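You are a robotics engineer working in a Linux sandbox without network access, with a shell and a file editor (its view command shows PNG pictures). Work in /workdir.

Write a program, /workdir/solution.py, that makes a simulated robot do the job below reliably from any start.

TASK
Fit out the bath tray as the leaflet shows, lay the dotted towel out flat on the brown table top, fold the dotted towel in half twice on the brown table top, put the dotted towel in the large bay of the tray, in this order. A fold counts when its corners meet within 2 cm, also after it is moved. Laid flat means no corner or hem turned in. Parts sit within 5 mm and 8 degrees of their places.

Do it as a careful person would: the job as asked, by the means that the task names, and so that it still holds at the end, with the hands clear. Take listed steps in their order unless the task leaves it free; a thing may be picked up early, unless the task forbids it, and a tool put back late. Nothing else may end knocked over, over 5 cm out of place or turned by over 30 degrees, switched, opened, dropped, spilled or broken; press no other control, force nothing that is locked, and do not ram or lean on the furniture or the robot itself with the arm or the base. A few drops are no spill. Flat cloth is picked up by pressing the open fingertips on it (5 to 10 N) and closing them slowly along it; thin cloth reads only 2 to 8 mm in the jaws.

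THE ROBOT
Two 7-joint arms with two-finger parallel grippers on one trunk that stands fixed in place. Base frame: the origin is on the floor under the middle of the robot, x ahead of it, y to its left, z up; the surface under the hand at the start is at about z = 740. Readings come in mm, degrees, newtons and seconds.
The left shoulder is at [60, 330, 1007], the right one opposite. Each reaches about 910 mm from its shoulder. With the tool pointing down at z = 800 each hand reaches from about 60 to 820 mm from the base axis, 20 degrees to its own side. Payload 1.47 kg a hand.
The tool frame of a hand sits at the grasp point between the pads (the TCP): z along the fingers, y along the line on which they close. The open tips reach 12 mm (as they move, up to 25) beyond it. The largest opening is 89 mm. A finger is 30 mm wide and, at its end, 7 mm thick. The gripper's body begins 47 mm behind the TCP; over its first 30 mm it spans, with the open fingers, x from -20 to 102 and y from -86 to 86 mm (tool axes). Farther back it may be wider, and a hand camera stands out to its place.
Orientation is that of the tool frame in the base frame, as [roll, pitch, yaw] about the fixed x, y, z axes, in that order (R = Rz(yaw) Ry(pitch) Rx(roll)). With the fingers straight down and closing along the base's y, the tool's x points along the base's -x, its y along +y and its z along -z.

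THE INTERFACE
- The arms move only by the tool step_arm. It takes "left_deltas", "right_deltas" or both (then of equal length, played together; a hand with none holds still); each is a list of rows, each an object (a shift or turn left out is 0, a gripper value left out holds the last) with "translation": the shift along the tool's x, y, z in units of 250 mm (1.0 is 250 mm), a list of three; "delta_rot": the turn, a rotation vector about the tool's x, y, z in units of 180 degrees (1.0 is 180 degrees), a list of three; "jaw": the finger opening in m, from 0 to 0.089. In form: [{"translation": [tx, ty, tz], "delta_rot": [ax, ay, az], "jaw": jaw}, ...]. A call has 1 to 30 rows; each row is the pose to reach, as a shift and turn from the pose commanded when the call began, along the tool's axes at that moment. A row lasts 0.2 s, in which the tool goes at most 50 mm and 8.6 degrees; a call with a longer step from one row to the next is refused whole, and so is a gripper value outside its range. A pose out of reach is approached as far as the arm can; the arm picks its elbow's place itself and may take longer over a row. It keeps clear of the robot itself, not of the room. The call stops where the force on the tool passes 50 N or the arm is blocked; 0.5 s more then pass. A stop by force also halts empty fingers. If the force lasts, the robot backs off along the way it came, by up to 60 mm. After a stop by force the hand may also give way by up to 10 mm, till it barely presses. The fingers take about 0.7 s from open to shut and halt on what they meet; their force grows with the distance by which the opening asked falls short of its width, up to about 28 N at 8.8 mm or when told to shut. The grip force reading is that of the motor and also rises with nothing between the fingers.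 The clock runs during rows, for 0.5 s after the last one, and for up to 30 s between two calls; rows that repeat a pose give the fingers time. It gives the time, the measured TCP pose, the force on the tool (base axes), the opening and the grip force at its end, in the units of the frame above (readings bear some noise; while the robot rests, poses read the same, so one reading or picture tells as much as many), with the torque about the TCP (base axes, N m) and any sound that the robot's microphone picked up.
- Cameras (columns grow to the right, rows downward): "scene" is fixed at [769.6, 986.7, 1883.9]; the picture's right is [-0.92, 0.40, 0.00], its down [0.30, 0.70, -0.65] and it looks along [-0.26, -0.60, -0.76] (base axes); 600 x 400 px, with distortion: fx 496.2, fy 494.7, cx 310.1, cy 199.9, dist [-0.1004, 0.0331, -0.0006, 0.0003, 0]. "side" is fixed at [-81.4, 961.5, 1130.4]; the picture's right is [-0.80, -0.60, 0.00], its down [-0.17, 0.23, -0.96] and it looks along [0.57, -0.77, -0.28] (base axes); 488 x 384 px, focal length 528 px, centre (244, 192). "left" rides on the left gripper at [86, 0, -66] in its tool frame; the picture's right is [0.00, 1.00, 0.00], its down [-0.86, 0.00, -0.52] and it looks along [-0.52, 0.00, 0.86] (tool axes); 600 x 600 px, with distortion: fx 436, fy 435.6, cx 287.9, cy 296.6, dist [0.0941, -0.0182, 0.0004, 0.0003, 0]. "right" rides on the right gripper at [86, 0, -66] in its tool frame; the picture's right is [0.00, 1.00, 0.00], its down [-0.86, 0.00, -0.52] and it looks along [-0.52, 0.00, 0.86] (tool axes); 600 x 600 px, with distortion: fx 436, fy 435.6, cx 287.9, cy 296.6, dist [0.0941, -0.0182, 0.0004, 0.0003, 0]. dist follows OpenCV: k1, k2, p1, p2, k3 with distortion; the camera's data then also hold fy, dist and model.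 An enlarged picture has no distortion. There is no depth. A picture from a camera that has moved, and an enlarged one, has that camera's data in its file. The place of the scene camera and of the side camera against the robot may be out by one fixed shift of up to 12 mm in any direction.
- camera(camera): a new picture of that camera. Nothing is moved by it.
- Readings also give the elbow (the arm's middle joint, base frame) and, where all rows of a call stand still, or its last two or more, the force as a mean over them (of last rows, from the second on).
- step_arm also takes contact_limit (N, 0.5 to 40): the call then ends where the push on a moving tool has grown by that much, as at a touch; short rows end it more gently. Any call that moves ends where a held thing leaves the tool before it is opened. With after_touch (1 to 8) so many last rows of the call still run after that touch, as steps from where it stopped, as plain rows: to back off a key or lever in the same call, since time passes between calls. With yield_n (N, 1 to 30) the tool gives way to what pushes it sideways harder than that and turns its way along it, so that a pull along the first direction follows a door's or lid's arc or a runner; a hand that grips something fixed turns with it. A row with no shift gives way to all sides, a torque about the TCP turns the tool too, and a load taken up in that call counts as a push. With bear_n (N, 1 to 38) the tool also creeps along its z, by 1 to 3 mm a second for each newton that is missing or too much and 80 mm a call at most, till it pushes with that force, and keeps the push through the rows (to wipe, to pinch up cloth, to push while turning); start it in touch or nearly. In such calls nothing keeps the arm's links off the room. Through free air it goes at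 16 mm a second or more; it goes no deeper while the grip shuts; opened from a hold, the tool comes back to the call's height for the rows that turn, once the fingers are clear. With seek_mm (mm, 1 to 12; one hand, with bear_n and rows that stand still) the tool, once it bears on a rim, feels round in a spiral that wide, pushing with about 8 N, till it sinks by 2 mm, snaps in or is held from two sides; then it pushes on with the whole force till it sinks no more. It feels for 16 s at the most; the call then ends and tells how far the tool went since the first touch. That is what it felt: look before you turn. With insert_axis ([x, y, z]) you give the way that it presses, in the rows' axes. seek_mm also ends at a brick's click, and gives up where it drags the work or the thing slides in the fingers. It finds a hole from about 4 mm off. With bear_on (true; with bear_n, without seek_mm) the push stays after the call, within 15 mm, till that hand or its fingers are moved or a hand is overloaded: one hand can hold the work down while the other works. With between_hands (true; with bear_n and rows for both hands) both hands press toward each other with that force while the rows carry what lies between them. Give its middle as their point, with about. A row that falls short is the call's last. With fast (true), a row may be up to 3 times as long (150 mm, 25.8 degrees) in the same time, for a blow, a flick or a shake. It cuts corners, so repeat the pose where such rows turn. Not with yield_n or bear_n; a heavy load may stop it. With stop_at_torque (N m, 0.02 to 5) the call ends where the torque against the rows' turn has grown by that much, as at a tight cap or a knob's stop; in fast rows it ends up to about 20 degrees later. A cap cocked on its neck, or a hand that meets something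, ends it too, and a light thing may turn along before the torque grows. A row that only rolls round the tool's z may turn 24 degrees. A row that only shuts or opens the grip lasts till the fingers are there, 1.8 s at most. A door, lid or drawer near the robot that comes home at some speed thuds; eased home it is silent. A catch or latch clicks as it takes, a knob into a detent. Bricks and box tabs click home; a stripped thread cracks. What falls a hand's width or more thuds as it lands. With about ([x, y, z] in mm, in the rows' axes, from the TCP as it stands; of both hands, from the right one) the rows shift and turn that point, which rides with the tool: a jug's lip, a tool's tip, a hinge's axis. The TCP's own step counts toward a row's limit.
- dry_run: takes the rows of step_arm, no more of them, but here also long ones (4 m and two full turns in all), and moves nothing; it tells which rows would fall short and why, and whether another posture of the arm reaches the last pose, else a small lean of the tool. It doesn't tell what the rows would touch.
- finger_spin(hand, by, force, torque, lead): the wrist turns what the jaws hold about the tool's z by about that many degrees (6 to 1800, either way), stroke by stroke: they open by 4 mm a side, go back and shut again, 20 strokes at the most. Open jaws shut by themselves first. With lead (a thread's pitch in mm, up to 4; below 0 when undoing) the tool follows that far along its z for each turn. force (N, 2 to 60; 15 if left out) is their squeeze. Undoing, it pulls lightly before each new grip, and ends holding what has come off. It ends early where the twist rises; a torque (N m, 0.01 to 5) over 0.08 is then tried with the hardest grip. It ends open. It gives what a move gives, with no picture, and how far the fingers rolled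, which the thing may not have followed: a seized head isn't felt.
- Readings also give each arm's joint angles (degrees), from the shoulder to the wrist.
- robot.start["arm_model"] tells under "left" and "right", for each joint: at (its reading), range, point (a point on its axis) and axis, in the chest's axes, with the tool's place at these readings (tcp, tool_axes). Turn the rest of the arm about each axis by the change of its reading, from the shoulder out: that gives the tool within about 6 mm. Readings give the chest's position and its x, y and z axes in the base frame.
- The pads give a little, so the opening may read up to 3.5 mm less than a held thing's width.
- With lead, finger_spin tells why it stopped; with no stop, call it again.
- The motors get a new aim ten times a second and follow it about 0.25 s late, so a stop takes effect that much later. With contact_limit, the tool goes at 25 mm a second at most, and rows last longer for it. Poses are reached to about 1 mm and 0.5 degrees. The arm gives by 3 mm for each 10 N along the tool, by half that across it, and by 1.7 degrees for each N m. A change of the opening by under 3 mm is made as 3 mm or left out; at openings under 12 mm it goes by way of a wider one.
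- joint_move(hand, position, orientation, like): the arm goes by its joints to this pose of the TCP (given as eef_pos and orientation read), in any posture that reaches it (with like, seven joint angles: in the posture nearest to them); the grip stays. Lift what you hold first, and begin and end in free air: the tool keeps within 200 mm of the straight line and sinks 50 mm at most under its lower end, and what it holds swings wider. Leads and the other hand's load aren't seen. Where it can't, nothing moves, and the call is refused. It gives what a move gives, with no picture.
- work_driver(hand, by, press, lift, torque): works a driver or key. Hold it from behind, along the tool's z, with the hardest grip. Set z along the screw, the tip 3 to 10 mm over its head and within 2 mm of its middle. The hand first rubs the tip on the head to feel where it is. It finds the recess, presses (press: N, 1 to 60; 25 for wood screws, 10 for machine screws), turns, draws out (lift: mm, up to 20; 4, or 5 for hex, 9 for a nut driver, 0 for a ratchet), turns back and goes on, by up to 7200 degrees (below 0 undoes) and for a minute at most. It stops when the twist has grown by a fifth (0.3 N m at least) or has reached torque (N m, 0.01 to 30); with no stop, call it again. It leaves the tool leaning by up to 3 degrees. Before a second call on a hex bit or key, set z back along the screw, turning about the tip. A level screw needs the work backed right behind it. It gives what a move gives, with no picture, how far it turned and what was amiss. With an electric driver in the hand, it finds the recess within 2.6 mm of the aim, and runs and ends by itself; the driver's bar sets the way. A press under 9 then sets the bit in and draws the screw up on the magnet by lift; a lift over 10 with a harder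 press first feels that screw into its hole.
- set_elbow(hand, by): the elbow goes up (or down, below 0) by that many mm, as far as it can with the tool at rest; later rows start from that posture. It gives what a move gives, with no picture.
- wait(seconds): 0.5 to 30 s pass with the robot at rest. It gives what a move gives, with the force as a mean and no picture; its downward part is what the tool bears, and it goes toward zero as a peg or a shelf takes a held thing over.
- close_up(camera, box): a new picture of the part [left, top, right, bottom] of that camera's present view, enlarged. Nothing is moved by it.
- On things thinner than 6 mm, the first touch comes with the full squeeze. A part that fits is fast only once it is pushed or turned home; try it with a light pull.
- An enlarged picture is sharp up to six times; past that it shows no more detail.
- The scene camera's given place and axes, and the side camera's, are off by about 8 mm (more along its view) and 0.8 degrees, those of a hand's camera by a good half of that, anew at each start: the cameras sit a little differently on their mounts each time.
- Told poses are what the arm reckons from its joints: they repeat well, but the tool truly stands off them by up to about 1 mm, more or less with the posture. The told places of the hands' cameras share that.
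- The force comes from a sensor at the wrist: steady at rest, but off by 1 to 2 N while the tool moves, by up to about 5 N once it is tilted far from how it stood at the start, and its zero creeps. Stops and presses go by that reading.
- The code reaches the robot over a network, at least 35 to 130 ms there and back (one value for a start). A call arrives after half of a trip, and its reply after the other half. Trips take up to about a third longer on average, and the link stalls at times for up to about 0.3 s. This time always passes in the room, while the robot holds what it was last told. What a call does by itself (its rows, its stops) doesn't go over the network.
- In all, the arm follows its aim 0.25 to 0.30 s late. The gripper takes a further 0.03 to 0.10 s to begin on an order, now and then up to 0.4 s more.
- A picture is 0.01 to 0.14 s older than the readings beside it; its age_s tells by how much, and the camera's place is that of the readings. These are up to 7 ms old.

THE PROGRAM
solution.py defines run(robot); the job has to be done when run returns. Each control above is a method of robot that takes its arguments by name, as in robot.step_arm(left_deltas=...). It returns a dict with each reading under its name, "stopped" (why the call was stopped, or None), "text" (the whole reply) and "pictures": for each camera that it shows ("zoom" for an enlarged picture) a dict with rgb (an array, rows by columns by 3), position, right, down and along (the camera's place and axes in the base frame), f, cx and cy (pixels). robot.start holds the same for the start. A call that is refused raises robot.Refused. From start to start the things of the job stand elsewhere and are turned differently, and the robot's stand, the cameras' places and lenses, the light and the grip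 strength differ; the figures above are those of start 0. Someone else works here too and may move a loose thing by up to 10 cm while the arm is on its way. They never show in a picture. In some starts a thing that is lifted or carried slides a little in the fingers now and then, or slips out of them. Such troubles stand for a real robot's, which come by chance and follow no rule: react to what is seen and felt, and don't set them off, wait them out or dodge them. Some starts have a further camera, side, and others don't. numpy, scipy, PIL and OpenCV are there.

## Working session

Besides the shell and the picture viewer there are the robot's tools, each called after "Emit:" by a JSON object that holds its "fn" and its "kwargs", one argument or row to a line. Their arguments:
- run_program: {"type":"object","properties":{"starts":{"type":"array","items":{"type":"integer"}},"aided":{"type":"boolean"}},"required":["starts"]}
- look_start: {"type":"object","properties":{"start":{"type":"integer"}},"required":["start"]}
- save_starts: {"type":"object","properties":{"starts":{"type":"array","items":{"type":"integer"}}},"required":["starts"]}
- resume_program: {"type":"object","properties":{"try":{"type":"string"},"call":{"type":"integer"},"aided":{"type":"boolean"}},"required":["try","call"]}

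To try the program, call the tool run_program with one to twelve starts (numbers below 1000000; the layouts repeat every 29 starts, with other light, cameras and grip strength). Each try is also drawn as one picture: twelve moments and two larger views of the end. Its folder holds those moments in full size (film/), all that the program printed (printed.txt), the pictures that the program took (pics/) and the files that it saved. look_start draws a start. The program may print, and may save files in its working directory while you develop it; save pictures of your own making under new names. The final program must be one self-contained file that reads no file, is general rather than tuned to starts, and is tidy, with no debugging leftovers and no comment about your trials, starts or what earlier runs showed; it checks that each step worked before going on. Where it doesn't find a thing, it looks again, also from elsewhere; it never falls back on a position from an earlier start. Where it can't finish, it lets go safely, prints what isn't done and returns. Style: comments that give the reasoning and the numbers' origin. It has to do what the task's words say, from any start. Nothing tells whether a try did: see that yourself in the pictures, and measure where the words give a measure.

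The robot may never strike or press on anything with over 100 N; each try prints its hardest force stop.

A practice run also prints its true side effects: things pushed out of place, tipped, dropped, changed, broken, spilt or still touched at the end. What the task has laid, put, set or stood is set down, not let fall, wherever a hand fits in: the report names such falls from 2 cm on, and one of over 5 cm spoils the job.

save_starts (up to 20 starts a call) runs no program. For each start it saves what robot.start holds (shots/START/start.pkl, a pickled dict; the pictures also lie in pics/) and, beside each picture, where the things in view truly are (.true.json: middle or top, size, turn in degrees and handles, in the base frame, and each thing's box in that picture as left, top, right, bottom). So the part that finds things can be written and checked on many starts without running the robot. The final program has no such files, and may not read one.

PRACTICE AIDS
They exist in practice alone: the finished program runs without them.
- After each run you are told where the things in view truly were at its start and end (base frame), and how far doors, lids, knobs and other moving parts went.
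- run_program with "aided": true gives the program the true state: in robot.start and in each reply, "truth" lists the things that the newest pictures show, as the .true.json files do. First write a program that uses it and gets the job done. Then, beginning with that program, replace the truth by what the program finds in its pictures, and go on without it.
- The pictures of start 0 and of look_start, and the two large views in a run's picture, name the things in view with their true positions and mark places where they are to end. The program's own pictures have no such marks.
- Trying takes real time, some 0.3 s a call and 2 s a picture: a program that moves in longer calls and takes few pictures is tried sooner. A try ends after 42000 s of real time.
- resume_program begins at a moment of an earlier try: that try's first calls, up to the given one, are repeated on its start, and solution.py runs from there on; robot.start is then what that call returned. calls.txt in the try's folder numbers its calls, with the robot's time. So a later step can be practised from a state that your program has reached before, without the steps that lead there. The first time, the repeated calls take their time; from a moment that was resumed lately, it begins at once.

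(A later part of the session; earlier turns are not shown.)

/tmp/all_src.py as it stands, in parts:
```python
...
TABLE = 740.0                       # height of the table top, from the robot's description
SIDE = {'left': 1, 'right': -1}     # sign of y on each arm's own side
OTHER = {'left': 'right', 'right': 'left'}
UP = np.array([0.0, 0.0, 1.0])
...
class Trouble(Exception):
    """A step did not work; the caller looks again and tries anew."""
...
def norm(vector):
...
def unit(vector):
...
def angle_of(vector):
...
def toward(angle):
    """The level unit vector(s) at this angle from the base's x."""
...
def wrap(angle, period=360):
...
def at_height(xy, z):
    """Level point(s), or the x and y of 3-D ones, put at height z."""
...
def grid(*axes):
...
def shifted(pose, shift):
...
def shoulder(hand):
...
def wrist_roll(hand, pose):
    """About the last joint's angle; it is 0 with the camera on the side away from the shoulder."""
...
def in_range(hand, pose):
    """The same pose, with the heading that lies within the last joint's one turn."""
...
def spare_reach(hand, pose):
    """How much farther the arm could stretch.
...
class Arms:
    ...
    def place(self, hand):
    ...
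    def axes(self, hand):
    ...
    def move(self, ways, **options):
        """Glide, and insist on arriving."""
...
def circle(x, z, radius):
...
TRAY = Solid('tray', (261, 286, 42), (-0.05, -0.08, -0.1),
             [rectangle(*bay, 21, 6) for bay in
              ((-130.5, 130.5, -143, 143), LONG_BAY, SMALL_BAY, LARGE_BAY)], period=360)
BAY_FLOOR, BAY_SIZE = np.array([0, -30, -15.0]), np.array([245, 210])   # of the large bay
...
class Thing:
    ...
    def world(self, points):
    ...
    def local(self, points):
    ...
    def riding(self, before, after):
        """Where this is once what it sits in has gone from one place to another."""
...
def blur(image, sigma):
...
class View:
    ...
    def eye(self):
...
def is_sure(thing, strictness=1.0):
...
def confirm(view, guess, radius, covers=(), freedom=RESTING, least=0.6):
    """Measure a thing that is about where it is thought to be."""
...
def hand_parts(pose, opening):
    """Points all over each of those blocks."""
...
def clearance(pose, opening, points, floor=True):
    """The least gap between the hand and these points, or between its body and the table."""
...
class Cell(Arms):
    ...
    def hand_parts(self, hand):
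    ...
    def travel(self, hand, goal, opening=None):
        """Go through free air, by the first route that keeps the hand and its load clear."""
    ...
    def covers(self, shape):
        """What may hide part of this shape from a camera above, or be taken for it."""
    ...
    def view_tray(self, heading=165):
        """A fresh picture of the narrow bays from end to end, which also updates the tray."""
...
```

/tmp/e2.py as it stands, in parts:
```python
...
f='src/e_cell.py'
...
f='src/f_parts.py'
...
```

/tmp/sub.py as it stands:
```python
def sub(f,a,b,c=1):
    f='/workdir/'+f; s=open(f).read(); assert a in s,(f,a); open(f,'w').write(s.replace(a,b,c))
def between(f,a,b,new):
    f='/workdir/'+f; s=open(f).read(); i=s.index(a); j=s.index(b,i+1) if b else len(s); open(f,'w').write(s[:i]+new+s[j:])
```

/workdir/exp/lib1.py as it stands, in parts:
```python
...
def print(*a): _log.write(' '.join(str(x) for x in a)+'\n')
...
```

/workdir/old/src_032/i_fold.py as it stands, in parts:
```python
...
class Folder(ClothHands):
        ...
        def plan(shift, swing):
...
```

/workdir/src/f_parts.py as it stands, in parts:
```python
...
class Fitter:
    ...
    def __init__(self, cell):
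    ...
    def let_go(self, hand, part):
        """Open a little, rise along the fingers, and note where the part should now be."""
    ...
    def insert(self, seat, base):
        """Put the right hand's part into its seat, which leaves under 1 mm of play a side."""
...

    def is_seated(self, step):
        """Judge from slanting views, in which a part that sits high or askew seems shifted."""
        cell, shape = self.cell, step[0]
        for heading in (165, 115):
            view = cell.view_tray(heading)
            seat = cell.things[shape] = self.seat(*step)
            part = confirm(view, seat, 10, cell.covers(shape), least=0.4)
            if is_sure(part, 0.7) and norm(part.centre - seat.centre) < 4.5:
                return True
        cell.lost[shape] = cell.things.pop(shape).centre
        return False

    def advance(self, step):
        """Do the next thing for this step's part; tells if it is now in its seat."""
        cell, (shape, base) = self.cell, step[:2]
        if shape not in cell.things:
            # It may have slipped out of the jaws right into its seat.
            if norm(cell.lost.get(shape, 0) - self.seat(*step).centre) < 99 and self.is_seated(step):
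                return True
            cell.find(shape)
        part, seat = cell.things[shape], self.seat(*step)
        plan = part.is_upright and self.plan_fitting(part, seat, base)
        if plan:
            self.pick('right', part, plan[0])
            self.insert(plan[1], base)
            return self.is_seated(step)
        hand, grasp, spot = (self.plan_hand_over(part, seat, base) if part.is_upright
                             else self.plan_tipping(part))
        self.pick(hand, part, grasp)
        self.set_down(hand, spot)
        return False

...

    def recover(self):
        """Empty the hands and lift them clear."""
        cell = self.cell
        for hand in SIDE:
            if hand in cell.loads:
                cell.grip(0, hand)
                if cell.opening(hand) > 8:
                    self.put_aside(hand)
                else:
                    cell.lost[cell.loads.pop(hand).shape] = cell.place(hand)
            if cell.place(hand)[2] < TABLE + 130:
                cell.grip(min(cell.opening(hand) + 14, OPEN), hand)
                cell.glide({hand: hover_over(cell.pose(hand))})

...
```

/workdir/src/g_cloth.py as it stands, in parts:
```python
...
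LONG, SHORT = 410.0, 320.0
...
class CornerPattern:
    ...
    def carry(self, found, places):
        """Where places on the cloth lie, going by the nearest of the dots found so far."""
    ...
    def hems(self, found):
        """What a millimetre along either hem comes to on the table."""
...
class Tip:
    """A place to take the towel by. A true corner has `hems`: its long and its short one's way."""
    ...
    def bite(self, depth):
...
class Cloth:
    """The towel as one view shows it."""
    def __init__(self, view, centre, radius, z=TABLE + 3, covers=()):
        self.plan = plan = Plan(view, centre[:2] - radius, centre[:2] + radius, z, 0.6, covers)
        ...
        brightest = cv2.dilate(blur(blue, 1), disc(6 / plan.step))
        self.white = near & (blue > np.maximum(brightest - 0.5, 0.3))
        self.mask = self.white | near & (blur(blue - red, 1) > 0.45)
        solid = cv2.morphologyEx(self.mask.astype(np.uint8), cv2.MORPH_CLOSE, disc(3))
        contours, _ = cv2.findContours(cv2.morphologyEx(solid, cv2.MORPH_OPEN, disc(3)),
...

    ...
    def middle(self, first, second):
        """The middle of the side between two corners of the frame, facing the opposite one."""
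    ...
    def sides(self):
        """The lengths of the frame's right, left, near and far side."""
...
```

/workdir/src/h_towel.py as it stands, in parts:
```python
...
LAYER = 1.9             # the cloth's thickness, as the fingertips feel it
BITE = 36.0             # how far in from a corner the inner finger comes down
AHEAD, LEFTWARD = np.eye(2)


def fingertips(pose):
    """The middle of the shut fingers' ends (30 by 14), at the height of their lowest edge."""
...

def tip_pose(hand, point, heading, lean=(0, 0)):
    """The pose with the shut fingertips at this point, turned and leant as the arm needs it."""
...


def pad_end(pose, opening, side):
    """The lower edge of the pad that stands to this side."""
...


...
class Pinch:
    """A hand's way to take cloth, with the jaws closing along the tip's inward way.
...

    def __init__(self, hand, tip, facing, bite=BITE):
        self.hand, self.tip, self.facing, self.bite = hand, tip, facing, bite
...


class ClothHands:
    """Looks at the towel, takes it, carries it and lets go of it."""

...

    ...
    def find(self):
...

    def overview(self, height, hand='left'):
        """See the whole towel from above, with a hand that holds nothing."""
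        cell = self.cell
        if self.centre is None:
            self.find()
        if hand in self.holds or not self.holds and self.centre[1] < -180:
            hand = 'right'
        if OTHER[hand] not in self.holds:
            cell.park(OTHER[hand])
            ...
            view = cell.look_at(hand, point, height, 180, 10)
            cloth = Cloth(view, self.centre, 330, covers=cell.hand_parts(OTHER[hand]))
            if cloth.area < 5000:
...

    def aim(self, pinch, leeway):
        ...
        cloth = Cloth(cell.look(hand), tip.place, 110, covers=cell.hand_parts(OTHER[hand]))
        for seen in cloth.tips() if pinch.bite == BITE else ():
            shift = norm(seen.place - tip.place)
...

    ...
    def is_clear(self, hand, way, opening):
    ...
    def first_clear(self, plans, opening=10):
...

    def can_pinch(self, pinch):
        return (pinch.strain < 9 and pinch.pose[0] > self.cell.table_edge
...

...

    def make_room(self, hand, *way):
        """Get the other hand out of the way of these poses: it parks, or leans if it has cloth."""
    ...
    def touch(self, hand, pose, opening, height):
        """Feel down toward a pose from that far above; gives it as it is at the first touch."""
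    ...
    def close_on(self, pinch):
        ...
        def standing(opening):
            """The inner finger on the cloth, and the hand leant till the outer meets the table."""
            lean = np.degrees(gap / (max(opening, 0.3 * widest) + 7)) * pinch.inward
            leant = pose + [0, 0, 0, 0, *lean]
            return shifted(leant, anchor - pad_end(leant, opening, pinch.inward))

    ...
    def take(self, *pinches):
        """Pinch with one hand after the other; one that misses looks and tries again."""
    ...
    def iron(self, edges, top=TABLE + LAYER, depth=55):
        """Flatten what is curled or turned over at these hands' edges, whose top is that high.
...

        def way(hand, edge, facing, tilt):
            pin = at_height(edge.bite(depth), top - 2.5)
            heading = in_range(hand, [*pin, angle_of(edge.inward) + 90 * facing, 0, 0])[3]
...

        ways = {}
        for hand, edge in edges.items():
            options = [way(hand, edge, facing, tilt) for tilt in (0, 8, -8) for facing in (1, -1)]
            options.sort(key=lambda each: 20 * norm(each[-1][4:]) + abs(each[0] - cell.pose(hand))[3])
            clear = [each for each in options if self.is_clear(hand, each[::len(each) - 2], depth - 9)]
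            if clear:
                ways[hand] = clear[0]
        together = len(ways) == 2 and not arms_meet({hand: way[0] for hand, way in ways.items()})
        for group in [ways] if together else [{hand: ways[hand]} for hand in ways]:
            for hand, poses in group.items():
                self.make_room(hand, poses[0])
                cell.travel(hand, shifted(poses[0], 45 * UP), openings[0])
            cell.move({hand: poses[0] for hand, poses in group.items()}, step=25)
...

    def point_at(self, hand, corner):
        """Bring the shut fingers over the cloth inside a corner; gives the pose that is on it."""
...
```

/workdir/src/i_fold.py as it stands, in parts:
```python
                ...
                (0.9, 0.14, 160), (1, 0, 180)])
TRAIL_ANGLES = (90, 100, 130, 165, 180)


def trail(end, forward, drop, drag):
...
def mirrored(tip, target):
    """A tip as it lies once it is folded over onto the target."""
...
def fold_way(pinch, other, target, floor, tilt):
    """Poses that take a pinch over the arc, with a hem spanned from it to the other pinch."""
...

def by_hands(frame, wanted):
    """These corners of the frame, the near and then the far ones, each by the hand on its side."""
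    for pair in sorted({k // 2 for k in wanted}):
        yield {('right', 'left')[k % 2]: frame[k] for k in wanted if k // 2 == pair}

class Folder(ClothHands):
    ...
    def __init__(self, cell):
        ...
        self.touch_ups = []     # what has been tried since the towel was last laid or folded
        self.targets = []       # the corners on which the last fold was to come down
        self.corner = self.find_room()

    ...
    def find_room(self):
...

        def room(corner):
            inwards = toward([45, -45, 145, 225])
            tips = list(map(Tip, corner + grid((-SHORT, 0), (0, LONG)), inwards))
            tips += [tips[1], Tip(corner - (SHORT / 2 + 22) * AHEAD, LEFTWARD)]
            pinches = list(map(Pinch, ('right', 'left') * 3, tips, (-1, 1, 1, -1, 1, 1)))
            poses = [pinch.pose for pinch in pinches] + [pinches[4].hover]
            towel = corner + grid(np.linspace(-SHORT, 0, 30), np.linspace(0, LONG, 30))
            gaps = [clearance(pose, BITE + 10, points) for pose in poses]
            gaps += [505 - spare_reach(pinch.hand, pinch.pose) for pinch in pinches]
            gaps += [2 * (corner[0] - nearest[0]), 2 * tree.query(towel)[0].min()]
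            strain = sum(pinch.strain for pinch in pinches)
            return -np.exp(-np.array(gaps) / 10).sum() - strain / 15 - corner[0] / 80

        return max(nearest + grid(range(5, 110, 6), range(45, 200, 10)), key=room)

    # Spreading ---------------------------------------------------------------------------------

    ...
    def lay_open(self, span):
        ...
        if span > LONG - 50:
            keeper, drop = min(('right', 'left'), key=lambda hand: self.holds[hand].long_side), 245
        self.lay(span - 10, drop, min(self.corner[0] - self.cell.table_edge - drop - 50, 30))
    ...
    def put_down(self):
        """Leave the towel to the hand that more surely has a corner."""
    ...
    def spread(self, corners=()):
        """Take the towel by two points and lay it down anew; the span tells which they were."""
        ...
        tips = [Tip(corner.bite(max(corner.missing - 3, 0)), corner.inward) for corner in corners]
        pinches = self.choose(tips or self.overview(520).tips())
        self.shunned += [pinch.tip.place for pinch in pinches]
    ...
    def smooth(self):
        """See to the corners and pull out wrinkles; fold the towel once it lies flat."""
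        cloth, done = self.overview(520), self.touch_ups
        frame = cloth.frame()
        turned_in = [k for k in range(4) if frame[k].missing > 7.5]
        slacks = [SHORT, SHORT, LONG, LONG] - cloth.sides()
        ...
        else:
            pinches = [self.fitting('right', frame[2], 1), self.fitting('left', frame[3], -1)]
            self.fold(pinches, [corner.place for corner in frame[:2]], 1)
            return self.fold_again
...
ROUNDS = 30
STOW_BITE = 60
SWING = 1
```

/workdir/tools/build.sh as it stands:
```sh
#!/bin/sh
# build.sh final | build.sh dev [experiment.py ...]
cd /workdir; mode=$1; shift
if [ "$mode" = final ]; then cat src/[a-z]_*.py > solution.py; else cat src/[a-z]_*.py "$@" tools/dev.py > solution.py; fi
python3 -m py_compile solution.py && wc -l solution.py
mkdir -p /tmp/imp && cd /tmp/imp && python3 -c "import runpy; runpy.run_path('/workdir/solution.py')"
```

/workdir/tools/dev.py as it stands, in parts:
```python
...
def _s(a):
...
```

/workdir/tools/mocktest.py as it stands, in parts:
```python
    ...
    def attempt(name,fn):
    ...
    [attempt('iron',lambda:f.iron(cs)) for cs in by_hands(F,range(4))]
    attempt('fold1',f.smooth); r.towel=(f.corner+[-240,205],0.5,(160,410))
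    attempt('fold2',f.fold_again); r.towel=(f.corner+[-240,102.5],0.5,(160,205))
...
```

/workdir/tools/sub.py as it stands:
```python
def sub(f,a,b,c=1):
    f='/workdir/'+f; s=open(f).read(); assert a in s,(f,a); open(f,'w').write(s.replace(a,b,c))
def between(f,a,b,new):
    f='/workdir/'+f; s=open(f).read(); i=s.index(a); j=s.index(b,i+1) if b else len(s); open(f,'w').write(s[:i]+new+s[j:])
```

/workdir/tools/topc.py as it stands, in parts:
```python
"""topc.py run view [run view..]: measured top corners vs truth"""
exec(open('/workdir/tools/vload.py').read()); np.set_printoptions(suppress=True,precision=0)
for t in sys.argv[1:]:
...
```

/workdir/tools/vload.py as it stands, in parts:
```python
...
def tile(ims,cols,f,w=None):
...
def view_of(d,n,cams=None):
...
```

```bash
cd /workdir && cp -r src old/src_035 && cat > /tmp/e.py <<'E'
import sys; sys.path.insert(0,'/workdir/tools')
from sub import *
H='src/h_towel.py'
between(H,'def tip_pose','def pad_end','''def tip_pose(hand, point, heading, lean=(0, 0), kept=np.zeros(2)):
    """The pose with the shut fingertips at this point, turned and leant as the arm needs it.

    Its lean in the direction `kept` is not lessened for that.
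    """
    pose = np.array([*point, heading, *lean], float)
    roll, outward = wrist_roll(hand, pose), unit(pose[:2] - shoulder(hand)[:2])
    pose[3] += SIDE[hand] * (np.clip(roll, -158, 158) - roll)
    for _ in range(40):
        pose[:3] += point - fingertips(pose)
        spare = spare_reach(hand, pose)
        if 7 < spare < 500:
            break
        change = outward * np.sign(100 - spare)
        pose[4:] += unit(change - min(change @ kept, 0) * kept)
    return pose


''')
between(H,'    def __init__(self, hand, tip, facing, bite=BITE):','class ClothHands','''    def __init__(self, hand, tip, facing, layers=1):
        self.hand, self.tip, self.facing, self.layers = hand, tip, facing, layers
        self.bite = BITE + 8 * (layers - 1)     # the outer layers have farther to go round
        self.opening = self.bite + 10
        shut, wide = at_height([tip.bite(self.bite), tip.bite(self.bite / 2 - 5)], TABLE)
        heading = in_range(hand, [*wide, angle_of(tip.inward) + 90 * facing, 0, 0])[3]
        self.hover = tip_pose(hand, wide + 140 * UP, heading)
        self.inward, lean = toward(self.hover[3] - 90 * facing), 0
        for point, opening in ((shut, 0), (wide, self.opening)):
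            straddle = self.straddle(layers * LAYER - 1, opening)
            lean = tip_pose(hand, point, heading, lean + straddle, self.inward)[4:] - straddle
        self.pose = tip_pose(hand, wide, heading, lean, self.inward)
        self.strain = norm(self.pose[4:])
        # Lifting straight up would drag the towel along.
        self.lifted = tip_pose(hand, shut + [*12 * self.inward, 24], heading)
        # On which side of the jaws, along the tool's x, a true corner's long hem comes out.
        self.long_side = 0 if tip.hems is None else -np.sign(toward(self.pose[3]) @ tip.hems[0])

    def straddle(self, step, opening):
        """The lean that has the outer finger on the table and the inner one a step higher."""
        return np.degrees(step / (max(opening, 0.3 * self.opening) + 7)) * self.inward


''')
sub(H,'''    def overview(self, height, hand='left'):
        """See the whole towel from above, with a hand that holds nothing."""
        cell = self.cell
        if self.centre is None:
            self.find()
        if hand in self.holds or not self.holds and self.centre[1] < -180:
            hand = 'right'
''','''    def overview(self, height=520, top=TABLE + LAYER):
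        """See the whole towel from above, with a hand that holds nothing."""
        cell = self.cell
        if self.centre is None:
            self.find()
        far_right = self.centre[1] < max(-180, cell.things[TRAY].centre[1] + 143)
        hand = 'right' if 'left' in self.holds or far_right and not self.holds else 'left'
''')
sub(H,"cloth = Cloth(view, self.centre, 330, covers=cell.hand_parts(OTHER[hand]))","cloth = Cloth(view, self.centre, 330, top + 1, cell.hand_parts(OTHER[hand]))")
sub(H,"cloth.tips() if pinch.bite == BITE else ()","cloth.tips() if pinch.layers == 1 else ()")
between(H,'    def can_pinch','    def make_room','''    def can_pinch(self, pinch, margin=0):
        """Leant by more than 10 degrees, a pad's far end stands 5 mm off the cloth."""
        opening = pinch.opening + 2 * (pinch.layers - 1 + margin)
        return (pinch.strain + margin < 10.5 and pinch.pose[0] > self.cell.table_edge
                and self.is_clear(pinch.hand, [pinch.hover, pinch.pose], opening))

    def fitting(self, hand, tip, facing, layers, margin=0):
        """The pinch at this tip, a little askew if there is no room for it otherwise."""
        tips = [Tip(tip.place, toward(angle_of(tip.inward) + skew)) for skew in SKEWS]
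        pinches = [Pinch(hand, each, facing, layers) for each in tips]
        return next((pinch for pinch in pinches if self.can_pinch(pinch, margin)), pinches[0])

''')
sub(H,"AHEAD, LEFTWARD = np.eye(2)\n","SKEWS = (0, 10, -10, 20, -20)\nAHEAD, LEFTWARD = np.eye(2)\n")
sub(H,'''            """The inner finger on the cloth, and the hand leant till the outer meets the table."""
            lean = np.degrees(gap / (max(opening, 0.3 * widest) + 7)) * pinch.inward
            leant = pose + [0, 0, 0, 0, *lean]
''','''            leant = pose + [0, 0, 0, 0, *pinch.straddle(gap, opening)]
''')
sub(H,'''        def way(hand, edge, facing, tilt):
            pin =''','''        def way(hand, edge, facing, tilt):
            pin =''')
between(H,'''        ways = {}
        for hand, edge in edges.items():''','''        together =''','''        ways = {}
        for skew, (hand, edge) in itertools.product(SKEWS, edges.items()):
            if hand in ways:
                continue
            edge = Tip(edge.place, toward(angle_of(edge.inward) + skew))
            options = [way(hand, edge, facing, tilt) for tilt in (0, 8, -8) for facing in (1, -1)]
            heading = cell.pose(hand)[3]
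            for each in sorted(options, key=lambda way: 20 * norm(way[-1][4:])
                               + abs(way[0][3] - heading)):
                if self.is_clear(hand, [each[0], each[-2]], depth - 9):
                    ways.setdefault(hand, each)
''')
between(H,'    def point_at',None,'''    def point_at(self, hand, corner, top):
        """Bring the shut fingers over the cloth inside a corner; gives the pose that is on it."""
        cell, point = self.cell, at_height(corner.bite(34), top)
        for spin, lean in itertools.product((90, 135, 45, 0), (0, 12, 24)):
            headings = [in_range(hand, [*point, heading, 0, 0])[3]
                        for heading in angle_of(corner.inward) + spin + np.array([0, 180])]
            for heading in sorted(headings, key=lambda heading: abs(heading - cell.pose(hand)[3])):
                pose = tip_pose(hand, point, heading, -lean * corner.inward)
                if self.is_clear(hand, [pose], 25):
                    self.make_room(hand, pose)
                    cell.travel(hand, shifted(pose, 60 * UP), 0)
                    return pose
        raise Trouble(f'the {hand} hand cannot get at a corner')

    def slide(self, corners, shifts, top=TABLE + LAYER):
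        """Press these hands' fingertips on near corners, and take the top layer through shifts."""
        cell, ways = self.cell, {}
        for hand, corner in corners.items():
            pose = self.touch(hand, self.point_at(hand, corner, top - 2), 0, 18)
            marks = np.repeat([(0, 0), *shifts[hand]], 2, 0)    # 2 mm past the touch are 4 N
            ways[hand] = [shifted(pose, [*shift, -2]) for shift in marks]
            ways[hand].append(shifted(ways[hand][-1], 16 * UP))
        cell.move(ways, step=9)
        cell.move({hand: shifted(way[-1], 75 * UP) for hand, way in ways.items()})
''')

F='src/i_fold.py'
sub(F,"        self.targets = []       # the corners on which the last fold was to come down\n","")
between(F,'        def room(corner):','        return max(nearest','''        def room(corner):
            near_right, near_left, far_right, far_left = map(
                Tip, corner + grid((-SHORT, 0), (0, LONG)), toward([45, -45, 135, 225]))
            far_right.place[0] -= 10        # it can be slid away from the leaflet
            pinches = [Pinch('right', near_right, -1), Pinch('left', near_left, 1),
                       Pinch('right', far_right, 1), Pinch('left', far_left, -1),
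                       Pinch('left', Tip(corner - (SHORT / 2 + 22) * AHEAD, LEFTWARD), 1)]
            pinches += [Pinch(*each) for each in later_pinches(near_right.place, near_left.place)]
            towel = corner + grid(np.linspace(-SHORT, 0, 30), np.linspace(0, LONG, 30))
            gaps = [clearance(pinch.pose, pinch.opening, points) for pinch in pinches]
            gaps += [505 - spare_reach(pinch.hand, pinch.pose) for pinch in pinches]
            gaps += [2 * (corner[0] - nearest[0]), 2 * tree.query(towel)[0].min()]
            strain = sum(pinch.strain for pinch in pinches)
            return -np.exp(-np.array(gaps) / 10).sum() - strain / 15 - corner[0] / 80

''')
sub(F,'''def by_hands(''','''def later_pinches(right, left):
    """Hand, tip, facing and layers of the pinches that follow the first fold.

    They are at the strip's left corners, next to its crease there, and in the middle of its
    right end. The crease stands up as a loop and so seems displaced; the near corners tell
    where it is.
    """
    along, across = toward(angle_of(right - left) + np.array([0, 90]))
    return (('right', Tip(left, along + across), 1, 2),
            ('left', Tip(left + 140 * across - 6 * along, along), -1, 2),
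            ('right', Tip(right + SHORT / 4 * across, -along), 1, 4))


def by_hands(''')
between(F,'        cloth, done = self.overview(520), self.touch_ups','        turned_in =','''        cloth, done = self.overview(), self.touch_ups
        frame = cloth.frame()
        near = np.array([corner.place for corner in frame[:2]])
''')
sub(F,"self.overview(520).tips()","self.overview().tips()")
between(F,'''        else:
            pinches = [self.fitting('right', frame[2], 1)''','    def recover(self):','''        elif not all(self.can_pinch(self.fitting(*each, 2), 2) for each in later_pinches(*near)):
            strays = self.corner + grid([-SHORT], (0, LONG)) - near
            if 'shift' in done or norm(strays).max() > 35:
                return self.spread(frame[:2])
            done.append('shift')
            self.slide(dict(zip(HANDS, frame)), dict(zip(HANDS, strays[:, None])))
        else:
            # The lower half gives way by some 5 mm, and a corner that falls short can be seen
            # and put right, while one that overshoots hides its mate.
            self.fold([Pinch('right', frame[2], 1), Pinch('left', frame[3], -1)], near + [9, -4])
            return self.fold_again
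        return self.smooth

    # Folding -----------------------------------------------------------------------------------

    def made_room_for(self, pinch):
        """A single corner that lies too close to the leaflet is first slid toward the robot."""
        hand, tip = pinch.hand, pinch.tip
        if pinch.layers == 1 and not self.can_pinch(pinch):
            for back in np.outer(range(10, 61, 5), AHEAD):
                moved = Pinch(hand, Tip(tip.place - back, tip.inward), pinch.facing)
                if self.can_pinch(moved, 4):
                    self.slide({hand: tip}, {hand: [-back - 6 * AHEAD, -back - 3 * AHEAD]})
                    return moved
        return pinch

    def fold(self, pinches, targets):
        """Take an end by two places and lay them over onto the same two of the other end."""
        layers = pinches[0].layers
        floor = TABLE + layers * LAYER
        ways = self.first_clear({pinch.hand: fold_way(pinch, other, target, floor, tilt)
                                 for pinch, other, target in zip(pinches, pinches[::-1], targets)}
                                for tilt in (0.7 / layers, 0.3 / layers, 0))
        self.take(*map(self.made_room_for, pinches))
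        self.carry(ways)
        self.centre = self.centre + (targets[0] - pinches[0].tip.place) / 4
        self.touch_ups = []
        ends = {pinch.hand: mirrored(pinch.tip, target) for pinch, target in zip(pinches, targets)}
        for pinch in pinches[::-1]:
            self.let_go(pinch.hand, -ends[pinch.hand].inward, floor, SWING * (pinch.bite - 12))
        self.iron(ends, floor + layers * LAYER, pinches[0].bite + 28)

    def true_up(self, cloth, insets, top):
        """Bring the top layer's corners onto those beneath; tells if anything was done.

        By hand, `insets` gives a corner of the frame and how far inside it the top one is wanted.
        """
        frame, done = cloth.frame(), self.touch_ups
        found = [corner for corner in cloth.corners() if corner.score > 0.9]
        corners, shifts = {}, {}
        for hand, (k, inset) in insets.items():
            wanted = Tip(frame[k].bite(inset), frame[k].inward)
            near = [corner for corner in found if corner.inward @ wanted.inward > 0.9
                    and norm(corner.place - wanted.place) < 60]
            if not near and hand not in done:
                done.append(hand)
                self.iron({hand: frame[k]}, top, 90)
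                return True
            corners[hand] = min(near, key=lambda corner: norm(corner.place - wanted.place),
                                default=wanted)
            shifts[hand] = [wanted.place - corners[hand].place]
        if norm(list(shifts.values())).max() < 7 or done.count('slide') == 2:
            return False
        done.append('slide')
        self.slide(corners, shifts, top)
        return True

    def fold_again(self):
        """Fold the strip's left end over: its two corners in one hand, its crease in the other."""
        top = TABLE + 2 * LAYER
        cloth = self.overview(440, top)
        if not cloth.measures(SHORT / 2, LONG):
            return self.unfold
        # At the left the lower layer is to go round the outside of the next fold.
        if self.true_up(cloth, {'right': (0, 2), 'left': (1, 8)}, top):
            return self.fold_again
        right, left = (corner.place for corner in cloth.frame()[:2])
        along, across = toward(angle_of(right - left) + np.array([0, 90]))
        self.fold([self.fitting(*each) for each in later_pinches(right, left)[:2]],
                  [right - 3 * along, right + 145 * across + 3 * along])
        return self.stow

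    def unfold(self):
        """A pinch with both fingers on the cloth takes the top layer alone; the rest falls open."""
        frame = self.overview(440).frame()
        pinches = [Pinch('right', Tip(corner.bite(depth), corner.inward, free=0), facing, 2)
                   for depth in (30, 60) for corner in frame for facing in (-1, 1)]
        self.take(next(filter(self.can_pinch, pinches), pinches[0]))
        self.put_down()
        return self.spread

    def stow(self):
        """Take all layers at the open end, and trail it into the bay over the tray's far wall."""
        cell, top = self.cell, TABLE + 4 * LAYER
        cloth = self.overview(340, top)
        if not cloth.measures(SHORT / 2, LONG / 2):
            return self.unfold
        if self.true_up(cloth, {'right': (0, 3)}, top):
            return self.stow
        cell.view_tray()
        tray, hem = cell.things[TRAY], cloth.middle(0, 2)
        floor = tray.world(BAY_FLOOR)
        pinch = self.fitting('right', hem, 1, 4)
        skew = wrap(angle_of(pinch.tip.inward) - angle_of(hem.inward))
        way = [tip_pose('right', at_height(hem.bite(depth), TABLE + height), pinch.pose[3])
               for depth, height in ((80, 110), (130, 200), (130, 300))]
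        marks = ((150, 295), (155, 180), (90, 145), (10, 80), (-30, 35), (pinch.bite - 108, 14))
        heading = wrap(tray.yaw) - 270 + skew
        way += [tip_pose('right', floor + tray.axes @ [ahead, 0, height], heading)
                for ahead, height in marks]
        ways = self.first_clear([{'right': way}])
        self.take(pinch)
        self.carry(ways)
        self.centre, self.touch_ups = floor[:2], []
        self.let_go('right', -toward(tray.yaw + skew), floor[2] + 3 * LAYER, 24 * SWING)
        end = Tip(tray.world(BAY_FLOOR - [103, 0, 0])[:2], tray.axes[:2, 0])
        self.iron({'right': end}, floor[2] + 4 * LAYER, 90)
        return self.inspect

    def inspect(self):
        """The packet has to lie whole within the bay, with its corners (near left) together."""
        tray = self.cell.things[TRAY]
        top = tray.world(BAY_FLOOR)[2] + 4 * LAYER
        cloth = self.overview(340, top)
        beyond = abs(tray.local(at_height(cloth.outline, top)) - BAY_FLOOR)[:, :2] - BAY_SIZE / 2
        if beyond.max() > 15 or not cloth.measures(LONG / 2, SHORT / 2):
            return self.unfold
        return self.inspect if self.true_up(cloth, {'right': (1, 3)}, top) else None

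''')
sub(F,"TRAIL_ANGLES = (90, 100, 130, 165, 180)\n","TRAIL_ANGLES = (90, 100, 130, 165, 180)\nHANDS = ('right', 'left')       # in the order of a frame's corners\n")
sub(F,"yield {('right', 'left')[k % 2]: frame[k]","yield {HANDS[k % 2]: frame[k]")
sub(F,"min(('right', 'left'), key=","min(HANDS, key=")
sub(F,"STOW_BITE = 60\n","")
G='src/g_cloth.py'
open('/workdir/'+G,'a').write('''
    def measures(self, depth, width):
        """Tells if it is about that deep (along x) and wide."""
        return abs(self.sides() - np.repeat((depth, width), 2)).max() < 30
''')
P='src/f_parts.py'
between(P,'    def is_seated(self, step):','    def advance','''    def is_seated(self, step):
        """Judge from slanting views, in which a part that sits high or askew seems shifted."""
        cell, (shape, base) = self.cell, step[:2]
        for heading in (165, 115):
            view = cell.view_tray(heading)
            seat = cell.things[shape] = self.seat(*step)
            part = confirm(view, seat, 10, cell.covers(shape), least=0.4)
            # What it sits in has some play of its own, and may have been nudged.
            holder = confirm(view, cell.things[base], 8, cell.covers(base), least=0.2)
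            seats = [seat] + [seat.riding(cell.things[base], holder)] * bool(is_sure(holder))
            if is_sure(part, 0.7) and any(norm(part.centre - each.centre) < 4.5 for each in seats):
                return True
        cell.lost[shape] = cell.things.pop(shape).centre
        return False

''')
E
python3 /tmp/e.py && tools/build.sh dev; grep -a -l "> inspect" runs/03[2]*/log.txt runs/027*/log.txt
```

```text
2569 solution.py
runs/032_start116/log.txt
runs/032_start119/log.txt
runs/032_start121/log.txt
runs/032_start127/log.txt
runs/032_start138/log.txt
runs/032_start141/log.txt
runs/027_start100/log.txt
runs/027_start115/log.txt
runs/027_start87/log.txt
runs/027_start92/log.txt
```

```bash
cd /workdir && cat > /tmp/t2.py <<'E'
exec(open('/workdir/tools/vload.py').read()); np.set_printoptions(suppress=True,precision=0)
import re
ims=[]
for d in '032_start116 032_start119 032_start121 032_start127 032_start138 032_start141 027_start100 027_start115 027_start87 027_start92'.split():
    L=open(f'runs/{d}/log.txt').read(); n=int(re.findall(r'TOP view(\d+)',L)[-1]); v=view_of(d,n); tw=v.raw['dotted towel']; T=np.array(tw['own_corners']); tray=v.things[TRAY]
    cl=Cloth(v,np.array(tw['centre']),330,754.6); fr=cl.frame()
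    beyond = abs(tray.local(at_height(cl.outline, 754)) - BAY_FLOOR)[:, :2] - BAY_SIZE / 2
    print(d[9:],n,T.astype(int).tolist(),'fr',fr[1].place,'sides',cl.sides(),'beyond %.0f'%beyond.max(),[(*c.place.round().astype(int).tolist(),round(float(c.score),2)) for c in cl.corners() if c.score>.8])
    im=np.clip(cl.plan.rgb,0,255).astype(np.uint8).copy(); cv2.polylines(im,[((cl.outline-cl.plan.low)/.6).astype(np.int32)],True,(255,0,0),1)
    for p in T: cv2.circle(im,tuple(((p[:2]-cl.plan.low)/.6).astype(int).tolist()),3,(0,200,0),-1)
    ims.append(np.ascontiguousarray(im[300:800,300:800].transpose(1,0,2)[::-1,::-1]))
tile(ims[:8],4,'/tmp/v/a.png',400)
E
python3 /tmp/t2.py
```

```text
116 104 [[363, -218, 747], [384, -229, 767], [387, -218, 747], [375, -221, 748]] fr [ 372. -206.] sides [196. 204. 159. 157.] beyond -10 [(576, -203, 0.97), (407, -207, 0.98)]
119 112 [[428, -320, 747], [433, -319, 749], [453, -319, 747], [452, -317, 749]] fr [ 422. -314.] sides [200. 219. 151. 162.] beyond -5 [(432, -321, 0.95), (443, -461, 0.8)]
121 172 [[446, -355, 747], [442, -370, 747], [438, -349, 754], [427, -354, 756]] fr [ 412. -343.] sides [188. 223. 171. 159.] beyond -9 [(449, -344, 1.0)]
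127 139 [[474, -358, 747], [476, -347, 747], [461, -347, 747], [468, -355, 757]] fr [ 461. -345.] sides [208. 214. 140. 179.] beyond 4 [(642, -320, 0.84), (669, -320, 1.0), (517, -484, 0.9), (465, -355, 0.96), (506, -467, 0.87)]
138 93 [[473, -396, 747], [485, -419, 761], [684, -493, 747], [486, -406, 750]] fr [ 474. -397.] sides [198. 214. 147. 166.] beyond -3 [(676, -375, 0.98), (649, -379, 0.92), (521, -394, 0.95)]
141 123 [[436, -329, 747], [594, -343, 747], [434, -314, 764], [424, -320, 750]] fr [ 418. -307.] sides [201. 220. 154. 156.] beyond -9 [(633, -304, 0.98), (430, -312, 1.0)]
100 74 [[684, -538, 747], [680, -537, 757], [682, -531, 757], [674, -519, 755]] fr [ 470. -402.] sides [199. 194. 160. 164.] beyond 1 [(633, -545, 0.92)]
115 105 [[665, -416, 747], [691, -395, 747], [688, -392, 751], [685, -380, 752]] fr [ 476. -239.] sides [210. 201. 165. 175.] beyond -5 [(480, -408, 1.0)]
87 84 [[588, -356, 750], [557, -331, 747], [580, -354, 753], [594, -335, 750]] fr [ 380. -199.] sides [208. 201. 160. 151.] beyond -9 [(414, -191, 0.86), (566, -360, 0.8), (465, -265, 0.89)]
92 82 [[641, -509, 753], [632, -516, 752], [622, -520, 756], [645, -489, 757]] fr [ 422. -341.] sides [210. 217. 166. 172.] beyond -2 [(431, -510, 1.0), (624, -523, 1.0)]
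```

View /tmp/v/a.png

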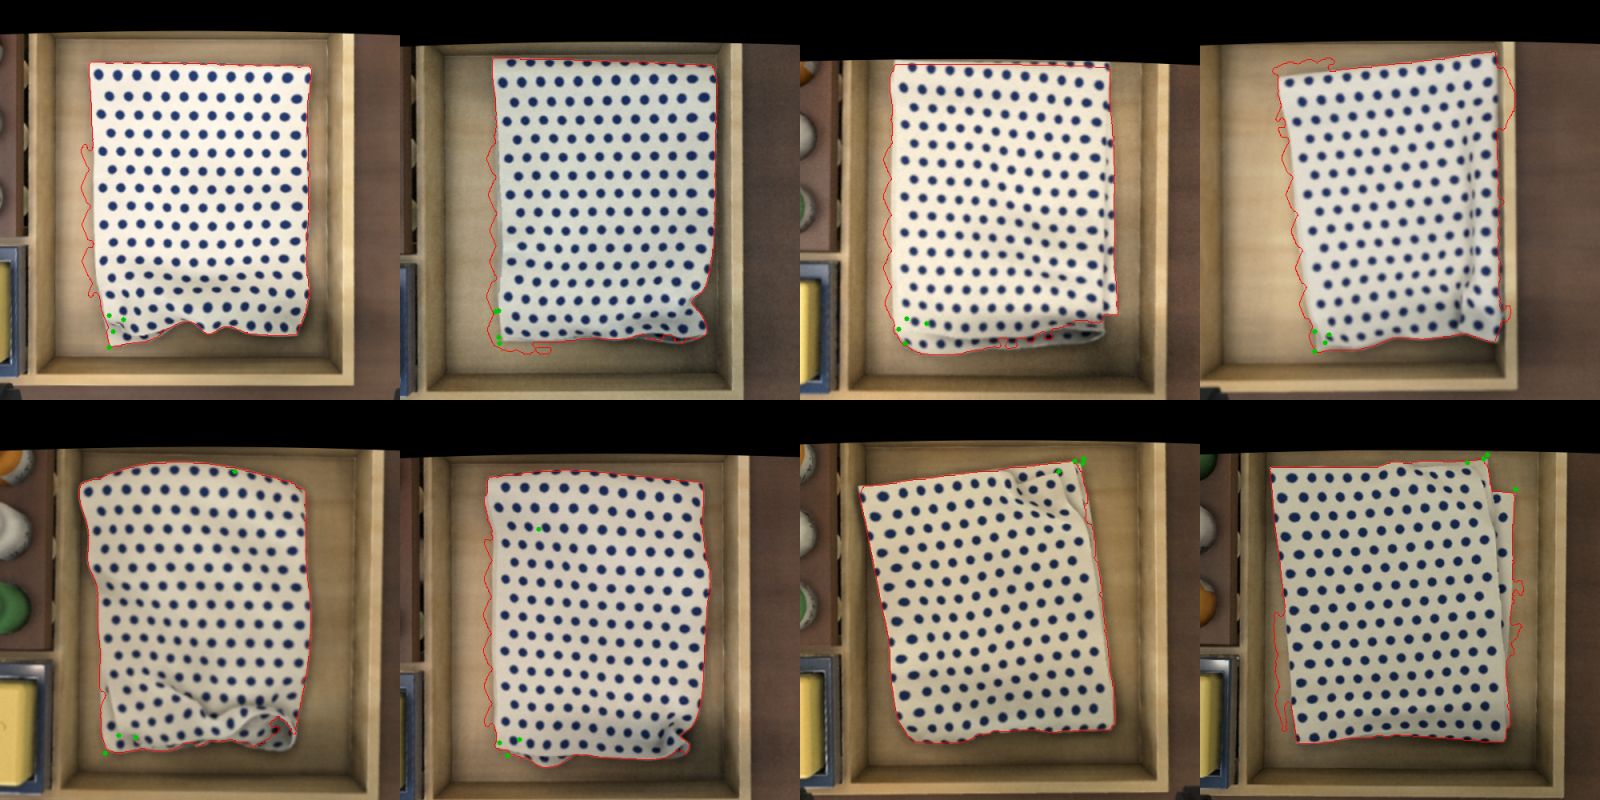

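```bash
cd /workdir && python3 - <<'E'
import sys; sys.path.insert(0,'tools')
from sub import *
sub('src/g_cloth.py','''        self.white = near & (blue > np.maximum(brightest - 0.5, 0.3))
        self.mask = self.white | near & (blur(blue - red, 1) > 0.45)
''','''        # The tray's floor can be as bright as the cloth, but it is as yellow as the table.
        cool = near * blur(blue - red, 1)
        self.white = (cool > COOL) & (blue > np.maximum(brightest - 0.5, 0.3))
        self.mask = self.white | (cool > 0.45)
''')
sub('src/g_cloth.py','GLARE =','COOL = 0.2\nGLARE =')
E
cat > /tmp/t3.py <<'E'
exec(open('/workdir/tools/vload.py').read()); np.set_printoptions(suppress=True,precision=0)
import re
res={}
for d in sorted(glob.glob('runs/035_start*')):
    d=d[5:]; L=open(f'runs/{d}/log.txt').read()
    for n in list(map(int,re.findall(r'TOP view(\d+)',L)))[::2]:
        v=view_of(d,n); tw=v.raw['dotted towel']; T=np.array(tw['own_corners']); out=[]
        for COOL in (1e-9,0.15,0.25):
            cl=Cloth(v,np.array(tw['centre']),330); cs=[c for c in cl.corners() if c.free>.8]
            good=sum(norm(T[:,:2]-c.place).min()<12 for c in cs)
            out.append((cl.area/LONG/SHORT,good,len(cs)-good,*cl.sides()))
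        res[d,n]=np.array(out)
A=np.array(list(res.values())); np.set_printoptions(precision=3)
print(len(A)); print(A.sum(0)[:,1:3]); print('area change',(A[:,1:,0]-A[:,:1,0]).mean(0),(A[:,1:,0]-A[:,:1,0]).min(0))
flat=A[:,0,0]>.97; print('sides',(A[flat,1:,3:]-A[flat,:1,3:]).mean((0,2)),abs(A[flat,1:,3:]-A[flat,:1,3:]).max((0,2)))
E
python3 /tmp/t3.py; python3 /tmp/t2.py
```

```text
50
[[100.   6.]
 [102.   6.]
 [100.   3.]]
area change [-0.    -0.006] [-0.    -0.013]
sides [-0.    -1.016] [0.032 3.761]
116 104 [[363, -218, 747], [384, -229, 767], [387, -218, 747], [375, -221, 748]] fr [ 371. -213.] sides [196. 204. 152. 158.] beyond -11 [(576, -203, 0.97)]
119 112 [[428, -320, 747], [433, -319, 749], [453, -319, 747], [452, -317, 749]] fr [ 431. -322.] sides [200. 210. 145. 163.] beyond -5 [(432, -321, 0.95), (443, -461, 0.8)]
121 172 [[446, -355, 747], [442, -370, 747], [438, -349, 754], [427, -354, 756]] fr [ 412. -347.] sides [188. 223. 166. 157.] beyond -9 [(449, -344, 1.0)]
127 139 [[474, -358, 747], [476, -347, 747], [461, -347, 747], [468, -355, 757]] fr [ 462. -348.] sides [204. 205. 137. 157.] beyond -1 [(465, -355, 0.96), (642, -320, 0.8), (517, -484, 0.9), (506, -467, 0.87)]
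138 93 [[473, -396, 747], [485, -419, 761], [684, -493, 747], [486, -406, 750]] fr [ 475. -398.] sides [198. 213. 145. 165.] beyond -3 [(676, -375, 0.97), (649, -379, 0.9), (521, -394, 0.95)]
141 123 [[436, -329, 747], [594, -343, 747], [434, -314, 764], [424, -320, 750]] fr [ 419. -313.] sides [203. 218. 148. 154.] beyond -10 [(430, -312, 1.0), (633, -304, 0.98)]
100 74 [[684, -538, 747], [680, -537, 757], [682, -531, 757], [674, -519, 755]] fr [ 470. -402.] sides [199. 194. 159. 164.] beyond 1 [(633, -545, 0.92)]
115 105 [[665, -416, 747], [691, -395, 747], [688, -392, 751], [685, -380, 752]] fr [ 477. -253.] sides [209. 200. 153. 181.] beyond -5 [(480, -408, 1.0)]
87 84 [[588, -356, 750], [557, -331, 747], [580, -354, 753], [594, -335, 750]] fr [ 379. -204.] sides [207. 205. 153. 155.] beyond -9 [(465, -265, 0.89)]
92 82 [[641, -509, 753], [632, -516, 752], [622, -520, 756], [645, -489, 757]] fr [ 437. -347.] sides [212. 203. 159. 168.] beyond -2 [(431, -510, 1.0), (624, -523, 1.0)]
```

View /tmp/v/a.png

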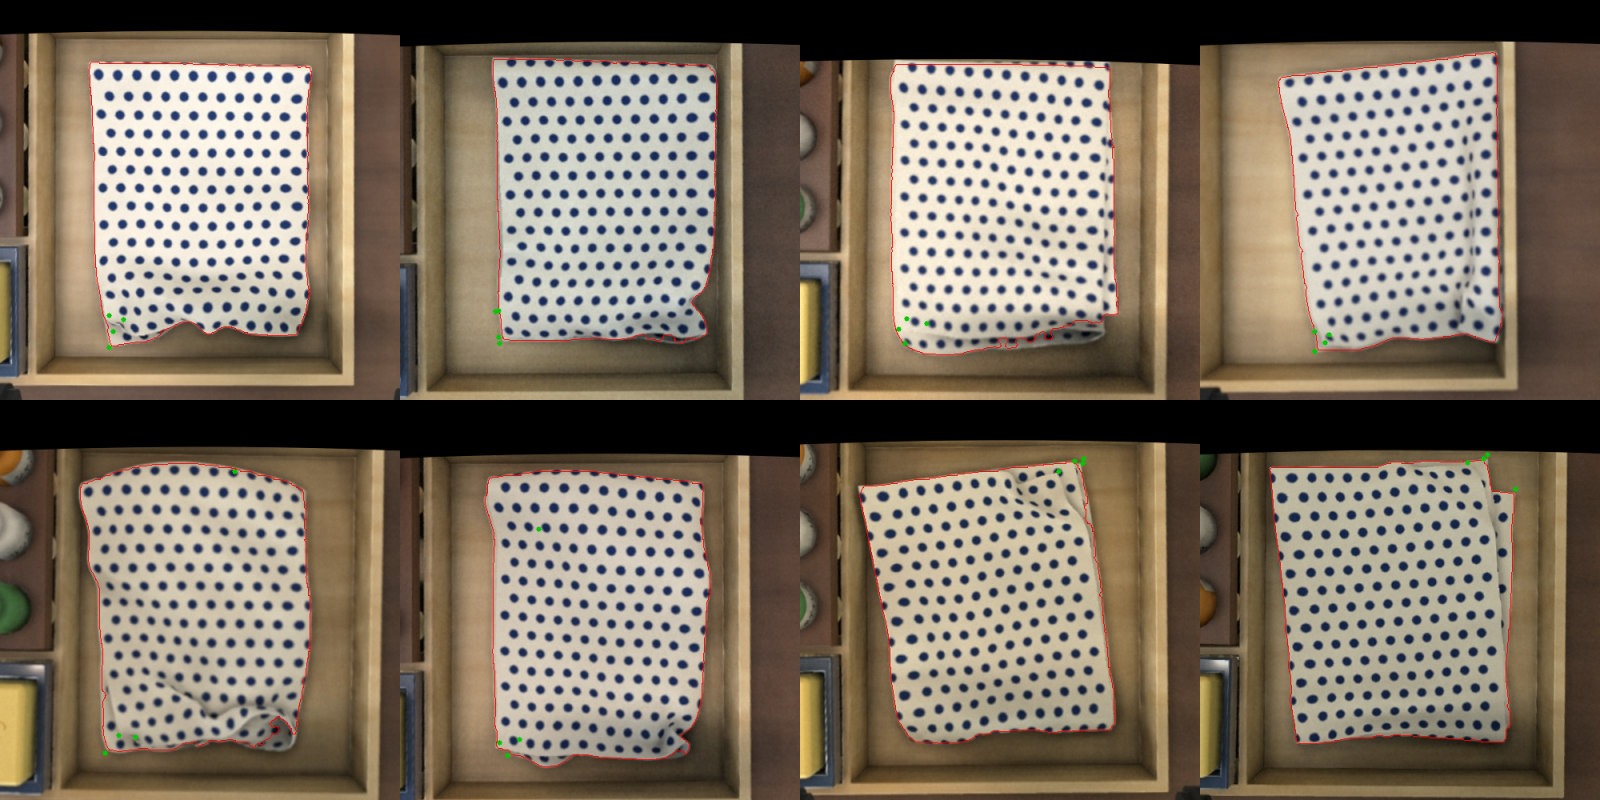

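```bash
cd /workdir && python3 - <<'E'
import sys; sys.path.insert(0,'tools')
from sub import *
sub('src/g_cloth.py','COOL = 0.2\n','')
sub('src/g_cloth.py','(cool > COOL)','(cool > 0.18)')
sub('src/g_cloth.py',"        # The tray's floor can be as bright as the cloth, but it is as yellow as the table.\n","        # The tray's floor can be as bright as the cloth, but is as warm in colour as the table;\n        # white comes out about 0.4 cooler, and the dots more still.\n")
sub('src/i_fold.py','''        cloth = self.overview(340, top)
        beyond''','''        cloth = self.overview(400, top)
        beyond''')
between('tools/mocktest.py',"    attempt('fold1'",None,'''    def trueup(pairs,top):
        F=f.overview(440,top).frame(); f.slide({h:Tip(F[k].bite(12),F[k].inward) for h,k in pairs},{h:[-12*F[k].inward] for h,k in pairs},top)
        for h,k in pairs: f.iron({h:F[k]},top,90)
    off=np.array(eval(os.environ.get('OFF','0,0'))); r.towel=(r.towel[0]+off,0.5,r.towel[2]); _s=f.slide; f.slide=lambda c_,s_,*a:(r.log.append(f'call slide {s_}') if sys._getframe(1).f_code.co_name!='trueup' else 0,_s(c_,s_,*a))
    attempt('fold1',lambda:r.log.append('call spread!') if f.smooth()==f.spread else 0); r.towel=(f.corner+off+[-240,205],0.5,(160,410))
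    attempt('true1',lambda:trueup((('right',0),('left',1)),744))
    attempt('fold2',f.fold_again); r.towel=(f.corner+off+[-240,102.5],0.5,(160,205))
    attempt('true2',lambda:trueup((('right',0),),748))
    attempt('stow',f.stow); r.towel=(f.centre,0.5,(205,160)); attempt('inspect',lambda:r.log.append('call unfold!') if f.inspect() else 0)
    attempt('true3',lambda:trueup((('right',1),),754)); attempt('unfold',f.unfold)
    print(' sim',round(r.t),'cpu',round(time.time()-t0))
''')
E
(python3 tools/mocktest.py $(seq 0 14) > /tmp/m1.txt 2>&1 &) ; python3 tools/mocktest.py $(seq 15 28) > /tmp/m2.txt 2>&1; sleep 20; cat /tmp/m1.txt /tmp/m2.txt | sed 's/\[[^]]*\] \[[^]]*\] {.*}//' | cut -c1-170
```

```text
## 16 (245.0, -157.0) [588. -72.] [23. 85.] cpu 3.5 
    fold1 call slide {'right': [array([-41.,  -0.]), array([-38.,  -0.])]}
    fold2 call 196 hands 7 
    fold2 call 197 hands 3  sim 584 cpu 26
## 17 (395.0, -207.0) [ 726. -112.] [11. 95.] cpu 3.8 
    fold2 call 193 hands 7 
    fold2 call 194 hands 3  sim 572 cpu 25
## 20 (345.0, -207.0) [ 682. -112.] [17. 95.] cpu 3.0 
    fold2 call 193 hands 7 
    fold2 call 194 hands 3  sim 574 cpu 25
## 21 (395.0, -307.0) [ 732. -202.] [ 17. 105.] cpu 3.4 
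    fold2 call 193 hands 7 
    fold2 call 194 hands 5  sim 577 cpu 26
## 22 (395.0, -307.0) [ 726. -142.] [ 11. 165.] cpu 3.4 
    fold1 call slide {'right': [array([-21.,  -0.]), array([-18.,  -0.])]}
    fold2 call 200 hands 7 
    fold2 call 201 hands 3  sim 591 cpu 26
## 23 (395.0, -257.0) [ 732. -162.] [17. 95.] cpu 3.3 
    fold2 call 193 hands 7 
    fold2 call 194 hands 3  sim 574 cpu 25
## 24 (395.0, -157.0) [726. -82.] [11. 75.] cpu 4.7 
    fold2 call 190 hands 7 
    fold2 call 191 hands 3  sim 562 cpu 25
## 26 (295.0, -207.0) [ 626. -112.] [11. 95.] cpu 2.5 
    fold2 call 193 hands 7 
    fold2 call 194 hands 3  sim 574 cpu 22
```

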